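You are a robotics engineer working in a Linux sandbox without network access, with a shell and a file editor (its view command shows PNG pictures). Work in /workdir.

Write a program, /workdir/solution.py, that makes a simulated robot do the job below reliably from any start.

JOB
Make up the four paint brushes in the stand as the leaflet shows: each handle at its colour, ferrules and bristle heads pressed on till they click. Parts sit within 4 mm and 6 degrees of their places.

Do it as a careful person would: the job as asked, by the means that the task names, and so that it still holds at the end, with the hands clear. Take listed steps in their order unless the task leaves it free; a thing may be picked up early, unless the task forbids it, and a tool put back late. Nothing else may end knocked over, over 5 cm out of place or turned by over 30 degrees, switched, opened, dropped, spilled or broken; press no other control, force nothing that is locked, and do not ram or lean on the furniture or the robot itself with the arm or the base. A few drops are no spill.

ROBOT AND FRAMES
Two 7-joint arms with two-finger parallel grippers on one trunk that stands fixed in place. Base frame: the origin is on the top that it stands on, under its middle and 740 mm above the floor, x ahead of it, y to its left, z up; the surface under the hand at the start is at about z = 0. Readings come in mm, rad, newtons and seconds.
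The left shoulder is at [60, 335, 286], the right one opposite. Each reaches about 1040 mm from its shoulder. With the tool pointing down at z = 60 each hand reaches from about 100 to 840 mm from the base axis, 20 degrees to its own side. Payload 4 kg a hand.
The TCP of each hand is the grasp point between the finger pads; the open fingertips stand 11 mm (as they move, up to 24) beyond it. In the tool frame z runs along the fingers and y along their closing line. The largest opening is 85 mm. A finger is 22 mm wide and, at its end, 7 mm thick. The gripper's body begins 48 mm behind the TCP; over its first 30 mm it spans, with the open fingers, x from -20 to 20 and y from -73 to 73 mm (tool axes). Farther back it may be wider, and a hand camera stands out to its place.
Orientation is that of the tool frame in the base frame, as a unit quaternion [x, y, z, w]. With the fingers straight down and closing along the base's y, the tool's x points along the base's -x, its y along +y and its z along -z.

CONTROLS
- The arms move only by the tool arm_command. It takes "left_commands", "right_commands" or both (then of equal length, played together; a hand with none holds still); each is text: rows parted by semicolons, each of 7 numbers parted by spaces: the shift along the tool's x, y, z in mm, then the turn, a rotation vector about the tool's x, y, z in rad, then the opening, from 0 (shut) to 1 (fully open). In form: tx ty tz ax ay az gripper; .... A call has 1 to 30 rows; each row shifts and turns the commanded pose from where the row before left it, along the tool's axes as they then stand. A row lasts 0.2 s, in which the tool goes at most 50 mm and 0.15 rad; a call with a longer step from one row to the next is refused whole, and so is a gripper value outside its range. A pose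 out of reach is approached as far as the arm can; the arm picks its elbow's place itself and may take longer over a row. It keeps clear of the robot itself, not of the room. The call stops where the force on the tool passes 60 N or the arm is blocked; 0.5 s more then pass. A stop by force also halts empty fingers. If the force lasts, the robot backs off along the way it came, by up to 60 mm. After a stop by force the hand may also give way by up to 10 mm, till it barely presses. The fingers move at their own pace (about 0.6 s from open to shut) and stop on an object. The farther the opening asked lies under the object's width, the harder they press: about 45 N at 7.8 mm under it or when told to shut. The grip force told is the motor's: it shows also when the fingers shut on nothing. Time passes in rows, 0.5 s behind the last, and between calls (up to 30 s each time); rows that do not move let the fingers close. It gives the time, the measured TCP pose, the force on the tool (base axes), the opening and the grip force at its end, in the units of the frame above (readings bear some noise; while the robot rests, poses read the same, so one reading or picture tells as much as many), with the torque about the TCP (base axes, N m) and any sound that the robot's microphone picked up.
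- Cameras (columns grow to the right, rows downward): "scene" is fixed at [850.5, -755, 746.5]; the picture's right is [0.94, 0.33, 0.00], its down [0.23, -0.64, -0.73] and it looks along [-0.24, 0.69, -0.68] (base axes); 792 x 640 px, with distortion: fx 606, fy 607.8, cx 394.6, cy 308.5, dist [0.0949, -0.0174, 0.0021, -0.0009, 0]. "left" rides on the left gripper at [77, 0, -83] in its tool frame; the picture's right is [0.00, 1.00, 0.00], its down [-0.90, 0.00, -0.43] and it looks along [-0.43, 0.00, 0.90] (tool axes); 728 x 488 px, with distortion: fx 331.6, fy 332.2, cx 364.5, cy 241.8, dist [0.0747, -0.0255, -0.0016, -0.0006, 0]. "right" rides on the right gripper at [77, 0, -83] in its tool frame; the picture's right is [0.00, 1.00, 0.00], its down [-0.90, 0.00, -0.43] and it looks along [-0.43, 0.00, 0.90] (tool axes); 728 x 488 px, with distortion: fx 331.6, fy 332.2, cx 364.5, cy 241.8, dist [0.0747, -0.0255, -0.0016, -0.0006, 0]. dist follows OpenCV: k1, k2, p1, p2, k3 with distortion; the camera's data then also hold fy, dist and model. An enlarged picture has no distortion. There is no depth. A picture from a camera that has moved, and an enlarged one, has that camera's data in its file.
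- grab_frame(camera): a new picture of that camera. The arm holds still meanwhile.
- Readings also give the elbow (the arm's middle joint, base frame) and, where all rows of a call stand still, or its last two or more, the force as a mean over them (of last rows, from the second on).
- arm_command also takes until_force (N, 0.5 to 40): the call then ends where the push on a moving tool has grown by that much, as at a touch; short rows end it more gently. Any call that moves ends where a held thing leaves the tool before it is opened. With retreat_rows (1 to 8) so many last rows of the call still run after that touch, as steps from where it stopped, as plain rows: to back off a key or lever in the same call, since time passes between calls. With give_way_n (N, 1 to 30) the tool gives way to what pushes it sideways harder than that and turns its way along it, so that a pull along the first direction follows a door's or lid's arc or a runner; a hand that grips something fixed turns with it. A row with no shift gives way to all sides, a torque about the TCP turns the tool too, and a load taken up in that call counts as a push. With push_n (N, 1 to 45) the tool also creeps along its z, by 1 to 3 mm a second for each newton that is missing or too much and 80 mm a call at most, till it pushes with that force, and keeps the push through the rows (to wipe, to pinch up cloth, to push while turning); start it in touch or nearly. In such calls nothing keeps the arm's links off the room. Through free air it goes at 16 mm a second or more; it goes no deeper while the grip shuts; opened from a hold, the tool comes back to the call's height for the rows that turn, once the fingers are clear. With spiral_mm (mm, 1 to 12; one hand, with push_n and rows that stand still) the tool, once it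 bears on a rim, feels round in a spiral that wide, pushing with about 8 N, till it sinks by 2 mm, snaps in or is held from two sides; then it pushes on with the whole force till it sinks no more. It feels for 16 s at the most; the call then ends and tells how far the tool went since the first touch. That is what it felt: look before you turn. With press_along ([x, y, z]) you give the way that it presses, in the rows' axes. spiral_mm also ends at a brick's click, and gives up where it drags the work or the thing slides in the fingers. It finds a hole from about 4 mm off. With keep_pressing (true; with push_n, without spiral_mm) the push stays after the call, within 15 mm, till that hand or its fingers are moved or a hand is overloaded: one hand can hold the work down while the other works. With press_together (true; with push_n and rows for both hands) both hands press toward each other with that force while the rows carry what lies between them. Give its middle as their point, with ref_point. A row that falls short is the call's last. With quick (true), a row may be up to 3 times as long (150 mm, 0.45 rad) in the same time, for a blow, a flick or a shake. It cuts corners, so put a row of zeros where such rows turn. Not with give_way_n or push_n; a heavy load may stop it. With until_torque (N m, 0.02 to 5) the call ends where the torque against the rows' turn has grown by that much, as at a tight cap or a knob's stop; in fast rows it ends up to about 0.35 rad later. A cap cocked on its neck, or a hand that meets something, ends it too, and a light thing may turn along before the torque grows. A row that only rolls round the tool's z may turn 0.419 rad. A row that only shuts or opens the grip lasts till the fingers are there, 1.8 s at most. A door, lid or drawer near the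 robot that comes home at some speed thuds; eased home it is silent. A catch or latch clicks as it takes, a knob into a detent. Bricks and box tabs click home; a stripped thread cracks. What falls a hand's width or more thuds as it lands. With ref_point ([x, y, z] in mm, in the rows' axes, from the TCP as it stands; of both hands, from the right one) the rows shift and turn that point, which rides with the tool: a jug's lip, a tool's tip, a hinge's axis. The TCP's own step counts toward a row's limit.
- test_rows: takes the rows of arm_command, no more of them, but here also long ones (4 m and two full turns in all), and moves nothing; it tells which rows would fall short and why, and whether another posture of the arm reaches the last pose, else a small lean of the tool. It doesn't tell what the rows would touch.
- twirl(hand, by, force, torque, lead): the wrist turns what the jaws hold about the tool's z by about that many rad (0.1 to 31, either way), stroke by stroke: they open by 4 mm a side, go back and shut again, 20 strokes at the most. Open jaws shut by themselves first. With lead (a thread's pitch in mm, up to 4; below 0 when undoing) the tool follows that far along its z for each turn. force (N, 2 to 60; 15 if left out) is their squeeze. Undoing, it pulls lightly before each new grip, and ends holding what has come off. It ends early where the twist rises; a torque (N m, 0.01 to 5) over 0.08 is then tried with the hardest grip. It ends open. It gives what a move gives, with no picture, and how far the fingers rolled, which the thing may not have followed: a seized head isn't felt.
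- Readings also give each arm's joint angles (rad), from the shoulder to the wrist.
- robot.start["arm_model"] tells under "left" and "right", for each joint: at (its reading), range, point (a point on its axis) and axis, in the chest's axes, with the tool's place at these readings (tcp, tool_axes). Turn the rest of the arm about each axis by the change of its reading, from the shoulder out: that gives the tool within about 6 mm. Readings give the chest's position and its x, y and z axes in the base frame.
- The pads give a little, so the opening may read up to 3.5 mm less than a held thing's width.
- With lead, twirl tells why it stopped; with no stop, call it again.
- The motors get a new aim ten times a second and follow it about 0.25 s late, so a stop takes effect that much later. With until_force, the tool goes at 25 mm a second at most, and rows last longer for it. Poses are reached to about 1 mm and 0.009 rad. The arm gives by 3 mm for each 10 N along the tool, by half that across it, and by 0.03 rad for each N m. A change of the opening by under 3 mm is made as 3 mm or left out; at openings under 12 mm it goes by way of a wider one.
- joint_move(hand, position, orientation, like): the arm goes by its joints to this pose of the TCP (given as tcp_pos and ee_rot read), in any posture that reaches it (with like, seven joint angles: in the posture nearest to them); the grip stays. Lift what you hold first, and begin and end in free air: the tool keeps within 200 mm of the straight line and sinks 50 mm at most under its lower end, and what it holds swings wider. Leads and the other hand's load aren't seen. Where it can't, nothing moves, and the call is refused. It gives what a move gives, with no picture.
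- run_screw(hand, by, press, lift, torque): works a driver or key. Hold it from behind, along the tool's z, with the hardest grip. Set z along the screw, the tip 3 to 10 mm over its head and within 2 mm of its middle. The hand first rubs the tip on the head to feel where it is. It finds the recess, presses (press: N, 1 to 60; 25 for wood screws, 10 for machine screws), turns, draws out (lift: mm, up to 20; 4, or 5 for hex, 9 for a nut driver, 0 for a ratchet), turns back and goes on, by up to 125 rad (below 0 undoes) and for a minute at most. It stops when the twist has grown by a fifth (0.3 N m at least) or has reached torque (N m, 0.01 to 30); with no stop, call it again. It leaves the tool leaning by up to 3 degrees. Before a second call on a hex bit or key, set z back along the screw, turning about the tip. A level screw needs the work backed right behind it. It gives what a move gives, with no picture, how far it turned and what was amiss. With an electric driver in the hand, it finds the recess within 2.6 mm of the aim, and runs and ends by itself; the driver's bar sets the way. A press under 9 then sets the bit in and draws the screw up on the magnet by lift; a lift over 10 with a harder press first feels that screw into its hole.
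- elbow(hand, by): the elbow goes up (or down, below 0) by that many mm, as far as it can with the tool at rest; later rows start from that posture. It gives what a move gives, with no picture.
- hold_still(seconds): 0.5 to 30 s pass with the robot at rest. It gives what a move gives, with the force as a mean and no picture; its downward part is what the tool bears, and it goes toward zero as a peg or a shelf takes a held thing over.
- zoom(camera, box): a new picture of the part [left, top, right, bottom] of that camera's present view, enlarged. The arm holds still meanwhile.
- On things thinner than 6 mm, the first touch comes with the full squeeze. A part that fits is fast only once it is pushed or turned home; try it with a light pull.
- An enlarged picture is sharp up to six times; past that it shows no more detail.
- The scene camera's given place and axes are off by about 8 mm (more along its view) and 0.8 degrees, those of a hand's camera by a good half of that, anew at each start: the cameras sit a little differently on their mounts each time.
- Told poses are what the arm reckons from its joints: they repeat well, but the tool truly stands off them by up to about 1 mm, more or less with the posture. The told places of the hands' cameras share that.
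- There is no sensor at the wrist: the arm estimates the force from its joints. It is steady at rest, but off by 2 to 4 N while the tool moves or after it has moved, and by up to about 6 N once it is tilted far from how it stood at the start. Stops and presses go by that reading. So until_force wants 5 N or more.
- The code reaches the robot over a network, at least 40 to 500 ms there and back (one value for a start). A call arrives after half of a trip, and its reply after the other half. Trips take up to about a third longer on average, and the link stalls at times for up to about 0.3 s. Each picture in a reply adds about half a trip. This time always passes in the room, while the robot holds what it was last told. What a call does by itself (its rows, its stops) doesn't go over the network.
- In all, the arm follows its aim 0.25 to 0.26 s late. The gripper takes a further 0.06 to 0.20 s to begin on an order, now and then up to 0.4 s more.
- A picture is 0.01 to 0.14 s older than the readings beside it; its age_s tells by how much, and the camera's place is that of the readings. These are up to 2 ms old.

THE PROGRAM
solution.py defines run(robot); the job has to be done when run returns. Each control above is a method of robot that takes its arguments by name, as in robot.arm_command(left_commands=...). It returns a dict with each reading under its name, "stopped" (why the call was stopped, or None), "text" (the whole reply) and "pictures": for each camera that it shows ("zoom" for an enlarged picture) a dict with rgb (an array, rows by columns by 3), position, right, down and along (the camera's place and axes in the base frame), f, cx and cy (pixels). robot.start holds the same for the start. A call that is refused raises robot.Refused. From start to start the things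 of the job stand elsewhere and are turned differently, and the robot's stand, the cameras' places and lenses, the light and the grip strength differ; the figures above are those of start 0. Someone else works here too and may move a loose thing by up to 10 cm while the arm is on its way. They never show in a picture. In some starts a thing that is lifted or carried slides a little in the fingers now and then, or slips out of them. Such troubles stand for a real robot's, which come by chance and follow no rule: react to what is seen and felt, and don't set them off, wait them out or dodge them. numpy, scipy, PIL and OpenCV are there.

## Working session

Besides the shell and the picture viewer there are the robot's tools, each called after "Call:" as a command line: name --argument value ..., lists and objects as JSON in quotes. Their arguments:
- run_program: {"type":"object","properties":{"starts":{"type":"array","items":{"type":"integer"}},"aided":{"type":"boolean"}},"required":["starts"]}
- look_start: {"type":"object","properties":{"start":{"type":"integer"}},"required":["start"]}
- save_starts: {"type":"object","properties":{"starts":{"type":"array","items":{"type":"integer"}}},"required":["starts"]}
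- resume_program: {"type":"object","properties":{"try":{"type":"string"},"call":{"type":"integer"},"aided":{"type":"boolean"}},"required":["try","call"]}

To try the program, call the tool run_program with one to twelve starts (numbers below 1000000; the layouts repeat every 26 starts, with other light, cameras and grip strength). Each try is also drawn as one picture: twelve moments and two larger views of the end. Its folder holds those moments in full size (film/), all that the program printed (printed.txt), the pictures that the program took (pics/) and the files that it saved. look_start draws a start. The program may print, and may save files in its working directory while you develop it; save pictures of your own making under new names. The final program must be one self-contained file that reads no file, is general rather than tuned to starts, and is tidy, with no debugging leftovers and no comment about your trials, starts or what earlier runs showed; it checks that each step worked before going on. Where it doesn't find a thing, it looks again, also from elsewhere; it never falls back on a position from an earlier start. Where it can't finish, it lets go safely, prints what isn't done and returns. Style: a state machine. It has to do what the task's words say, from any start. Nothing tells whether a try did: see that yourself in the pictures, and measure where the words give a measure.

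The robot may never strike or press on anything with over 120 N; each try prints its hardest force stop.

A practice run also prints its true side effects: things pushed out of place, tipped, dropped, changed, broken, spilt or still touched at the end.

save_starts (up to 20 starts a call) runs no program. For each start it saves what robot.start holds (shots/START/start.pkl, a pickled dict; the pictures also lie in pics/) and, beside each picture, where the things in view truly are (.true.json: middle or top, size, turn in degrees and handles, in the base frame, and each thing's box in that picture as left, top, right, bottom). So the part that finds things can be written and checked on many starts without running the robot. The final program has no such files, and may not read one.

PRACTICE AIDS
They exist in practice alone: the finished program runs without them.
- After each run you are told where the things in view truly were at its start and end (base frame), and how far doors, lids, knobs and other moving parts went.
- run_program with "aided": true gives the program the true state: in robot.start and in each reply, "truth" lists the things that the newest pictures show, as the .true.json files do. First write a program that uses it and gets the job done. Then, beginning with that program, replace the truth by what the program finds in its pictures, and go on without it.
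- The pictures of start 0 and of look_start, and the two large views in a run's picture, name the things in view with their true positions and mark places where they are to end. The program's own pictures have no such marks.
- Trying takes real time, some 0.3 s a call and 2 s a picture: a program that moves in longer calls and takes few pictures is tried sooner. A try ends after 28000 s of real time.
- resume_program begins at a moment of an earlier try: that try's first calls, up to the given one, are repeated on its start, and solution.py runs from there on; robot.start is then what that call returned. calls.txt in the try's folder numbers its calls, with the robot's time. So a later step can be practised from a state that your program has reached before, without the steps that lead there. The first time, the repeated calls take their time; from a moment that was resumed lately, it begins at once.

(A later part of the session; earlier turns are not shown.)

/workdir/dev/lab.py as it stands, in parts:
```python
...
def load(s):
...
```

View /workdir/start0/pics/000_scene.png

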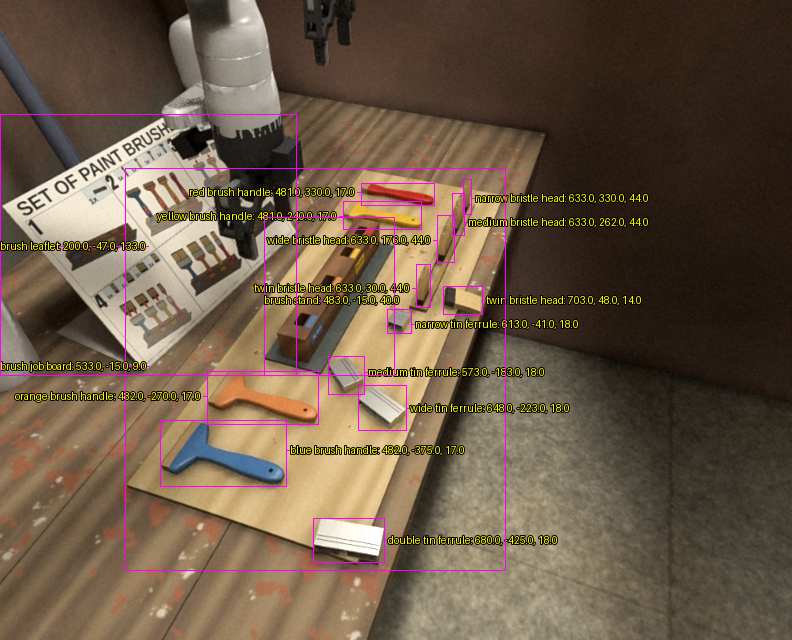

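```bash
cd /workdir && cat dev/x0.py dev/x1.py dev/collect.py dev/t7.py dev/t6.py; ls runs
```

```text
import numpy as np, pickle, time, cv2
from scipy.spatial.transform import Rotation as Rot
LOG=open('log.txt','w')
def log(*a):
    print(*a,file=LOG,flush=True)
np.set_printoptions(precision=2,suppress=True,linewidth=200)
def pose(R=None,p=(0,0,0)):
    T=np.eye(4)
    if R is not None: T[:3,:3]=R
    T[:3,3]=p; return T
def rot(v): return Rot.from_rotvec(v).as_matrix()
def rx(d): return rot([np.radians(d),0,0])
def ry(d): return rot([0,np.radians(d),0])
def rz(d): return rot([0,0,np.radians(d)])
def shift(x,y,z): return pose(None,(x,y,z))
inv=np.linalg.inv
DOWN=np.diag([-1.,1,-1])
class Arm:
    def __init__(s,robot,name):
        s.robot=robot;s.name=name;s.read(robot.start);s.grip=1.0 if s.gf<5 else 0.0
        if s.gf<5: s.grip=min(1,s.width/85)
    def read(s,r):
        n=s.name
        s.r=r
        s.T=pose(Rot.from_quat(r[n+'_ee_rot']).as_matrix(),r[n+'_tcp_pos'])
        s.F=np.array(r[n+'_contact_force']);s.width=r[n+'_width'];s.q=np.array(r[n+'_joint angles']);s.gf=r[n+'_gripper_force']
    def report(s,tag):
        r=s.r
        extra=[l[:150] for l in r['text'].split('\n') if not l.startswith(('left_','right_','chest','clock')) and 'joints allow' not in l]
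        if extra or not tag.startswith(('go','jmove')) or '{' in tag: log(tag,s.name[0],s.T[:3,3],'F',s.F,'M',r[s.name+'_ft_torque'],'w',s.width,s.gf,*extra)
    def send(s,rows,tag='',**k):
        txt=';'.join(' '.join('%.5f'%x for x in list(r[:6])+[r[6] if len(r)>6 else s.grip]) for r in rows)
        s.read(s.robot.arm_command(**{s.name+'_commands':txt},**k)); s.report(tag+str(k or ''))
        return s.r
    def rows(s,Ts,step=45,turn=0.14):
        out=[];A=s.T
        for B in Ts:
            rv=Rot.from_matrix(A[:3,:3].T@B[:3,:3]).as_rotvec();d=B[:3,3]-A[:3,3]
            n=int(max(1,np.ceil(np.linalg.norm(d)/step),np.ceil(np.linalg.norm(rv)/turn)))
            for i in range(n):
                R=A[:3,:3]@rot(rv*i/n)
                out.append(list(R.T@d/n)+list(rv/n))
            A=B
        return out
    def go(s,*Ts,step=45,tag='go',**k):
        rows=s.rows(Ts,step)+([] if k else [[0]*6]*3)
        for i in range(0,len(rows),30):
            r=s.send(rows[i:i+30],tag,**k)
            if r['stopped']: return r
        if not k and np.linalg.norm(s.T[:3,3]-Ts[-1][:3,3])>0.7: r=s.send(s.rows(Ts[-1:])[:27]+[[0]*6]*3,tag+" trim")
        return r
    def jaw(s,mm):
        s.grip=min(1,mm/85); return s.send([[0]*6],'jaw')
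    def jmove(s,T,like=None):
        k={'like':list(like)} if like is not None else {}
        s.read(s.robot.joint_move(hand=s.name,position=T[:3,3].tolist(),orientation=Rot.from_matrix(T[:3,:3]).as_quat().tolist(),**k)); s.report('jmove')
CAMT=pose(np.array([[0,1,0],[-0.903,0,-0.4297],[-0.4297,0,0.903]]).T,(77,0,-83))
N=[0]
def snap(robot,cam,box=None,tag=''):
    r=robot.zoom(camera=cam,box=[int(b) for b in box]) if box is not None else robot.grab_frame(camera=cam)
    p=list(r['pictures'].values())[0]; N[0]+=1
    cv2.imwrite(f's{N[0]:02d}_{cam}{tag}.png',p['rgb'][...,::-1]); pickle.dump({k:v for k,v in p.items() if k!='rgb'},open(f's{N[0]:02d}_{cam}{tag}.pkl','wb'))
    return r
def zoom_at(robot,cam,P,rad,arm=None,tag=''):
    c=CAMS[cam]
    C=arm.T@CAMT if arm else pose(np.array([c['right'],c['down'],c['along']]).T,c['position'])
    q=inv(C)@np.r_[P[:3],1]; u=c['cx']+c['f']*q[0]/q[2]; v=c['cy']+c['f']*q[1]/q[2]; h=c['f']*rad/q[2]
    H,W=c['rgb'].shape[:2]
    return snap(robot,cam,[max(0,u-h),max(0,v-h),min(W,u+h),min(H,v+h)],tag)
CAMS={}
def setup(robot):
    th=[]
    for c in('scene','left','right'):
        if c in robot.start.get('pictures',{}): CAMS[c]=robot.start['pictures'][c]; th+=robot.start.get('truth',[])
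        else:
            r=robot.grab_frame(camera=c);CAMS[c]=r['pictures'][c]; th+=r.get('truth',[])
    st=[t for t in th if t['name']=='brush stand'][0]
    return Arm(robot,'left'),Arm(robot,'right'),pose(rz(st['yaw']-90),st['centre'][:2]+[0])
def tell(r,*names):
    for t in r['truth']:
        if any(n in t['name'] for n in names): log('   TRUE',*t.values())
def tipz(w): return np.sqrt(57.5**2-(w/2-5.5)**2)-33
SOCK=dict(blue=-122.5,orange=-25,yellow=59,red=125.5)
class Chain:
    def __init__(s,model,chest):
        T=np.eye(4);s.P=[];s.A=[]
        for p,a,q in zip(model['point'],model['axis'],model['at']):
            p=np.array(p);a=np.array(a)/np.linalg.norm(a)
            W=chest@T
            s.P.append(W[:3,:3]@p+W[:3,3]);s.A.append(W[:3,:3]@a)
            R=rot(-a*q);T=T@pose(R,p-R@p)
        s.T0=chest@T@pose(np.array(model['tool_axes']).T,model['tcp'])
        s.sign=np.sign([a[1]+a[2] for a in s.A]);s.lim=np.array(model['range'])
        s.S=np.r_[s.P[0][:2],s.P[1][2]];s.l1=s.P[3][2]-s.P[1][2];s.l2=s.P[5][2]-s.P[3][2];s.l3=s.T0[2,3]-s.P[5][2]
    def fk(s,q):
        T=np.eye(4)
        for p,a,x in zip(s.P,s.A,q):
            R=rot(a*x);T=T@pose(R,p-R@p)
        return T@s.T0
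    def ik(s,T,psi,flip):
        w=T[:3,3]-s.l3*T[:3,2]-s.S;d=np.linalg.norm(w)
        c=(d*d-s.l1**2-s.l2**2)/(2*s.l1*s.l2)
        if abs(c)>=1: return None
        q4=np.arccos(c);n=w/d;up=np.array([0,0,1.])-n*n[2];up/=np.linalg.norm(up)
        e=up*np.cos(psi)+np.cross(n,up)*np.sin(psi)
        a=np.arctan2(s.l2*np.sin(q4),s.l1+s.l2*c)
        z=n*np.cos(a)+e*np.sin(a);y=np.cross(e,n);R3=np.array([np.cross(y,z),y,z]).T
        def zyz(R,f):
            return np.array([np.arctan2(f*R[1,2],f*R[0,2]),f*np.arccos(np.clip(R[2,2],-1,1)),np.arctan2(f*R[2,1],-f*R[2,0])])
        sh=min((zyz(R3,f) for f in(1,-1)),key=lambda v:abs(v[0])+abs(v[2]))
        wr=zyz((R3@rot([0,q4,0])).T@T[:3,:3]@s.T0[:3,:3].T,flip)
        return np.r_[sh,q4,wr]*s.sign
    def best(s,T,q0,side):
        b=None
        for psi in np.radians(np.arange(-60,61,10)):
            for f in(1,-1):
                q=s.ik(T,psi,f)
                if q is None: continue
                m=np.minimum(q-s.lim[:,0],s.lim[:,1]-q).min()
                if m<0.03: continue
                c=2*abs(psi)+0.15*np.abs(q-q0).sum()+3*max(0,0.4-m)+0.5*max(0,abs(q[4])-1.6)
                if b is None or c<b[0]: b=(c,q)
        return b[1]
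_setup=setup
def setup(robot):
    L,R,B=_setup(robot)
    m=pickle.load(open('/workdir/shots/0/start.pkl','rb'))['arm_model']
    for A in(L,R): A.chain=Chain(m[A.name],shift(0,0,286))
    return L,R,B
def travel(A,T):
    q=A.chain.best(T,A.q,0);A.jmove(T,q)
def frame(z,y,p=(0,0,0)):
    z=np.array(z,float);y=np.array(y,float);z/=np.linalg.norm(z);y/=np.linalg.norm(y)
    return pose(np.array([np.cross(y,z),y,z]).T,p)

def true(robot,name,k=0):
    return [t for t in robot.grab_frame(camera='scene')['truth'] if name in t['name']][k]
def travel(A,T,q=None,depth=0):
    if q is None: q=A.chain.best(T,A.q,0)
    try: A.jmove(T,q)
    except A.robot.Refused as e:
        log('refused',e,A.q,q)
        if depth>2: raise
        m=(A.q+q)/2
        travel(A,A.chain.fk(m),m,depth+1);travel(A,T,q,depth+1)
def handle(robot,A,C,B,col):
    sg=1 if A.name=='left' else -1
    def PP():
        t=true(robot,col);return frame([-1,0,0],[0,0,1],t['centre'])@shift(0,0,-81.5)
    GA=frame([0,-1,0],[sg,0,0],(0,-6,38))@shift(0,0,-tipz(26))
    GB=frame([0,0,-1],[0,1,0],(0,0,137))@shift(0,0,-tipz(17))
    A.jaw(45);P=PP()
    travel(A,shift(0,0,120)@P@GA)
    A.go(shift(0,0,25)@P@GA);P=PP();A.go(shift(0,0,25)@P@GA);A.go(P@GA,until_force=10)
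    tell(A.jaw(0),col)
    A.go(shift(0,0,150)@P@GA)
    H=frame([0,-sg,1],[0,sg,1],(600,70*sg,200))
    travel(A,H@GA)
    C.jaw(40)
    travel(C,H@GB@shift(0,0,-70))
    tell(C.go(H@GB,until_force=10),col)
    tell(C.jaw(0),col)
    tell(A.jaw(50),col)
    A.go(H@GA@shift(0,0,-70))
    travel(A,pose(DOWN@rz(90*sg),(480,330*sg,330)))
    S=B@pose(rz(90),(0,SOCK[col],80))
    if (S@GB)[0,1]*C.T[0,1]<0: S=S@pose(rz(180))
    travel(C,shift(40,0,40)@S@GB)
    C.go(S@GB)
    tell(C.r,col);snap(robot,C.name,tag='hover');true(robot,col)
    tell(C.go(shift(0,0,-75)@S@GB,until_force=10),col)
    tell(C.send([[0]*6]*8,push_n=30),col)
    tell(C.jaw(40),col)
    tell(C.go(C.T@shift(0,0,-60)),col)
    travel(C,pose(DOWN@rz(-90*sg),(480,-330*sg,330)))
import pickle,time
LOG=open('log.txt','w')
np.set_printoptions(precision=2,suppress=True,linewidth=200)
def log(*a): print(*a,file=LOG,flush=True)
def dev_reply(a,r):
    if r['stopped'] or 'reach' in r['text']: log(a.name,r['text'][-200:])
def told(p): return pose(np.column_stack([p['right'],p['down'],p['along']]),p['position'])
class Camera:
    def __init__(s,robot,name,arm=None):
        s.robot,s.name,s.arm=robot,name,arm;s.p=robot.start['pictures'][name];s.C=told(s.p)
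        if arm: s.mount=inv(arm.tool)@s.C
    def look(s,pts,tag):
        C=s.arm.tool@s.mount if s.arm else s.C
        q=moved(inv(C),pts);uv=q[:,:2]/q[:,2:];r2=np.minimum((uv**2).sum(1,keepdims=True),1.5);d=s.p.get('dist',[0,0])
        uv=uv*(1+d[0]*r2+d[1]*r2*r2)*s.p['f']+[s.p['cx'],s.p['cy']];H,W=s.p['rgb'].shape[:2]
        box=np.r_[np.clip(uv.min(0),0,[W,H]),np.clip(uv.max(0),0,[W,H])].round().astype(int)
        if min(box[2:]-box[:2])<10: return
        r=s.robot.zoom(camera=s.name,box=box.tolist());p=r['pictures']['zoom']
        DATA.append(dict(tag=tag,cam=s.name,pic=p,tool=s.arm.tool if s.arm else None,truth=r.get('truth'),arms={a.name:(a.tool,a.elbow,a.opening) for a in ARMS}))
DATA=[];ARMS=[]
def travel(A,T):
    c,q=A.chain.posture(T);n=int(np.abs(q-A.joints).max()/0.15)+2
    e0=inv(A.chain.forward(A.joints)[0])@A.tool;e1=inv(A.chain.forward(q)[0])@T
    A.move(*[A.chain.forward(A.joints+(q-A.joints)*s)[0]@between(e0,e1,s) for s in np.linspace(0,1,n+1)[1:]])
    log(A.name,q,A.joints-q,to_step(inv(A.tool)@T)[:3])
def viewpose(A,target,dist,yaw,tilt=0):
    # free middle of the picture aimed at the target
    C=shift(*target)@turn(Z,yaw)@frame(-Z,-X)@turn(X,tilt)@shift(z=-dist)@turn(X,-13)
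    return C@inv(A.camera.mount)
def cube(p,r): return Boxes.of((-r,r,-r,r,-r*.5,r*.5)).corners()+p
def run(robot):
    t0=time.time()
    L,R=Arm(robot,'left'),Arm(robot,'right');ARMS.extend([L,R]);S=Camera(robot,'scene')
    th=robot.start['truth'];st=[t for t in th if t['name']=='brush stand'][0];yaw=st['yaw']-90
    B=shift(*st['centre'][:2])@turn(Z,yaw)
    park=lambda A:frame(-Z,-Y,(400,430*A.side,400))
    for A in ARMS: travel(A,park(A))
    SB=Boxes.of((-55,55,-180,180,9,70)).at(B).corners()
    S.look(SB,'stand')
    for v in(-280,0,280): S.look(Boxes.of((-120,250,v-170,v+170,9,30)).at(B).corners(),'over')
    for A in ARMS:
        for y,d,tl in((0,260,0),(-80,330,0),(0,220,25),(80,330,0),(140,280,0),(-140,280,0)):
            T=viewpose(A,moved(B,(0,0,70)),d,yaw+y,tl)
            if A.chain.posture(T) is None: log('no',A.name,y);continue
            travel(A,T);A.camera.look(SB,'cal')
        travel(A,park(A))
    for A in ARMS:
        for tl in(0,5,10,15,20):
            T=viewpose(A,moved(B,(70,215*A.side,10)),470,yaw,tl)
            if A.chain.posture(T): break
        log('tilt',tl,T[:3,2],T[:3,0])
        travel(A,T)
        A.camera.look(Boxes.of((-100,255,215*A.side-250,215*A.side+250,9,30)).at(B).corners(),'over')
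        for t in robot.grab_frame(camera='scene')['truth']:
            if not any(k in t['name'] for k in('handle','ferrule','head')): continue
            if moved(inv(B),t['centre'])[1]*A.side<0: continue
            for cam in(A.camera,S): cam.look(cube(t['centre'],max(t['size'])/2+12),t['name'])
        travel(A,park(A))
    pickle.dump(dict(data=DATA,truth=th,mounts={a.name:a.camera.mount for a in ARMS}),open('data.pkl','wb'))
    log('real',time.time()-t0,time.ctime())
exec(open('/workdir/dev/lab.py').read())
out={}
def level(T): return frame(Z,T[:3,1],moved(T,70*Z)*(1,1,0))
for s in (0,4,6,8,17,25):
    d=load(s);sg=[]
    g=d['B']@from_step([9,-10,0,0,0,.015])
    for x in d['data']:
        if x['tag']=='cal':
            v=View(x['pic'],x['view'].pose,x['view'].blockers,(5.1,.14,.31))
            t0=time.time();cs=coarse_poses(STAND,STAND.rests[0],v,lambda p:norm(p[:,:2]-g[:2,3],axis=1)<130,2)
            f=fit(STAND,cs[0][1],[v],spread(6,1),10,70);sg.append((x['cam'],v,f));print('%.2f|%.2f %.2f %.2f'%(cs[0][0],f.share,f.firmness,f.colour),end='  ')
    print(time.time()-t0)
    B,E=solve_mounts(sg,level(sg[0][2].pose));print(s,st(inv(d['B'])@B),*[st(e) for e in E.values()])
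    V=[x['view'] for x in d['data'][:4]]
    f=fit(STAND,B,V,spread(12,1),30,70);f=fit(STAND,f.pose,V,spread(12,1),8,70)
    E['scene']=inv(V[0].pose)@B@inv(f.pose)@V[0].pose;print('   scene %.2f %.2f'%(f.share,f.firmness),st(E['scene']))
    out[s]=dict(B=B,**E)
pickle.dump(out,open('dev/cal.pkl','wb'))
exec(open('/workdir/dev/lab.py').read())
parts=make_parts();N={p.shape:p for p in parts}
for s in map(int,sys.argv[2:]):
    d=loadfull(s);B=d['B'];V=[x['view'] for x in d['data'] if x['tag']=='over']
    for v in V: v.doubt=.7
    def allowed(p):
        q=moved(inv(B),p);return (abs(q[:,0]-70)<200)&(abs(q[:,1])<520)
    def ground(p):
        G=BOARD+RACK+STAND.body;q=moved(inv(B),p)
        return ((abs(q[:,None,:2]-G.middles[:,:2])<G.halves[:,:2]).all(2)*(G.middles+G.halves)[:,2]).max(1)
    V=V[::-1]
    t0=time.time();cl=search([p.shape for p in parts],eval(sys.argv[1]),ground,allowed)
    def desc(f):
        p=N[f.shape];c=moved(f.pose,Z*p.shape.height/2);t=min(d['truth'],key=lambda t:norm(c-t['centre']));e=norm(c-t['centre'])
        ok=all(w in t['name'] for w in p.name.split()[-2:]) and e<6
        return ok,'%s%s %.2f e%.0f'%('' if ok else '!!',p.name[:2]+p.name.split()[-1][:2],f.merit,e)
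    print(s,'%.1fs'%(time.time()-t0),len(search.fits),len(cl),*[desc(f)[1] for f in cl],sep=' | ')
    print('      false',*[desc(f)[1] for f in sorted(search.fits,key=lambda f:-f.merit) if not desc(f)[0]][:2],sep=' | ')
003_start1
004_start1
005_start1
006_start1
007_start1
008_start1
009_start1
010_start1
011_start0
011_start17
011_start25
011_start4
011_start6
011_start8
```

```bash
cd /workdir && grep -h -i -B3 -A3 "snap" runs/00[3-9]_start1/log.txt runs/010_start1/log.txt | cut -c1-330 | head -70; python - <<'E'
import pickle
s=pickle.load(open('/workdir/shots/0/start.pkl','rb'))
print(s.keys()); print(s['pictures']['left'].keys())
d=pickle.load(open('/workdir/runs/011_start0/data.pkl','rb'))
print([(x['tag'],x['cam'],x['pic']['rgb'].shape) for x in d['data']][:20]); print(d['truth'][:3])
E
```

```text
{'push_n': 30} r [535.3  96.4 211.2] F [-0.7 -1.6 29.6] M [-0.18, 0.47, 0.26] w 16.8 43.7
   TRUE yellow brush handle [534.0, 96.0, 101.0] [54.0, 17.0, 163.0] 90.0 1 [19.0, 183.0]
   TRUE medium tin ferrule [535.0, 96.0, 185.0] [54.0, 17.0, 34.0] 90.0 1 [168.0, 203.0]
{'push_n': 45} r [536.2  98.1 209.4] F [-2.9 -3.9 43. ] M [0.19, 0.53, 0.32] w 17.1 43.6 heard: snap
   TRUE yellow brush handle [534.0, 96.0, 101.0] [54.0, 17.0, 163.0] 90.0 2 [19.0, 183.0]
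   TRUE medium tin ferrule [536.0, 98.0, 185.0] [54.0, 17.0, 34.0] 90.0 1 [167.0, 202.0]
jaw r [535.5  98.  209.6] F [ 0.5 -0.8 -1.6] M [0.36, 0.03, 0.2] w 34.8 0.0
--
{'push_n': 30} l [535.1 -91.1 209.1] F [-3.1  0.9 29.7] M [0.43, 0.5, 0.04] w 16.8 44.2
   TRUE blue brush handle [534.0, -91.0, 101.0] [80.0, 17.0, 163.0] 90.0 1 [19.0, 183.0]
   TRUE double tin ferrule [535.0, -92.0, 185.0] [80.0, 17.0, 34.0] -90.0 0 [168.0, 203.0]
{'push_n': 45} l [535.9 -92.5 207.4] F [-4.5  2.8 43.2] M [0.23, 0.7, 0.16] w 17.1 43.7 heard: snap
   TRUE blue brush handle [534.0, -91.0, 101.0] [80.0, 17.0, 163.0] 90.0 2 [19.0, 184.0]
   TRUE double tin ferrule [535.0, -93.0, 185.0] [80.0, 17.0, 34.0] -90.0 1 [167.0, 203.0]
jaw l [535.5 -92.5 207.6] F [-0.6 -0.9 -1. ] M [0.22, 0.06, 0.07] w 34.8 0.0
--
   TRUE yellow brush handle [534.0, 94.0, 101.0] [54.0, 17.0, 163.0] 90.0 1 [20.0, 183.0]
   TRUE medium tin ferrule [535.0, 94.0, 185.0] [54.0, 17.0, 34.0] 90.0 1 [168.0, 202.0]
   TRUE medium bristle head [534.0, 94.0, 223.0] [49.0, 12.0, 69.0] 90.0 1 [188.0, 257.0]
{'push_n': 30} l [536.   93.1 231.4] F [-2.4  2.2 29.4] M [0.35, 0.2, 0.04] w 12.5 43.6 heard: snap
   TRUE yellow brush handle [534.0, 94.0, 101.0] [54.0, 17.0, 163.0] 90.0 1 [19.0, 183.0]
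   TRUE medium tin ferrule [536.0, 93.0, 185.0] [54.0, 17.0, 34.0] 90.0 1 [167.0, 202.0]
   TRUE medium bristle head [536.0, 93.0, 217.0] [49.0, 12.0, 69.0] 90.0 1 [183.0, 252.0]
dict_keys(['stopped', 'text', 'clock', 'left_tcp_pos', 'left_ee_rot', 'left_contact_force', 'left_ft_torque', 'left_width', 'left_gripper_force', 'left_joint angles', 'left_elbow', 'right_tcp_pos', 'right_ee_rot', 'right_contact_force', 'right_ft_torque', 'right_width', 'right_gripper_force', 'right_joint angles', 'right_elbow', 'chest position', 'chest axes', 'pictures', 'arm_model'])
dict_keys(['position', 'right', 'down', 'along', 'f', 'cx', 'cy', 'fy', 'dist', 'model', 'age_s', 'rgb'])
[('stand', 'scene', (639, 792, 3)), ('over', 'scene', (639, 792, 3)), ('over', 'scene', (639, 792, 3)), ('over', 'scene', (639, 792, 3)), ('cal', 'left', (485, 728, 3)), ('cal', 'left', (485, 728, 3)), ('cal', 'left', (485, 728, 3)), ('cal', 'left', (485, 728, 3)), ('cal', 'left', (485, 728, 3)), ('cal', 'right', (485, 728, 3)), ('cal', 'right', (485, 728, 3)), ('cal', 'right', (485, 728, 3)), ('cal', 'right', (485, 728, 3)), ('cal', 'right', (485, 728, 3)), ('cal', 'right', (485, 728, 3)), ('over', 'left', (485, 728, 3)), ('yellow brush handle', 'left', (485, 728, 3)), ('yellow brush handle', 'scene', (639, 792, 3)), ('red brush handle', 'left', (485, 728, 3)), ('red brush handle', 'scene', (639, 792, 3))]
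[{'name': 'blue brush handle', 'centre': [482.0, -375.0, 17.0], 'size': [80.0, 17.0, 163.0], 'yaw': 90.0, 'tilt': 90, 'foot_top_z': [8.0, 26.0]}, {'name': 'orange brush handle', 'centre': [482.0, -270.0, 17.0], 'size': [66.0, 17.0, 163.0], 'yaw': 90.0, 'tilt': 90, 'foot_top_z': [8.0, 26.0]}, {'name': 'yellow brush handle', 'centre': [481.0, 240.0, 17.0], 'size': [54.0, 17.0, 163.0], 'yaw': 90.0, 'tilt': 90, 'foot_top_z': [8.0, 26.0]}]
```

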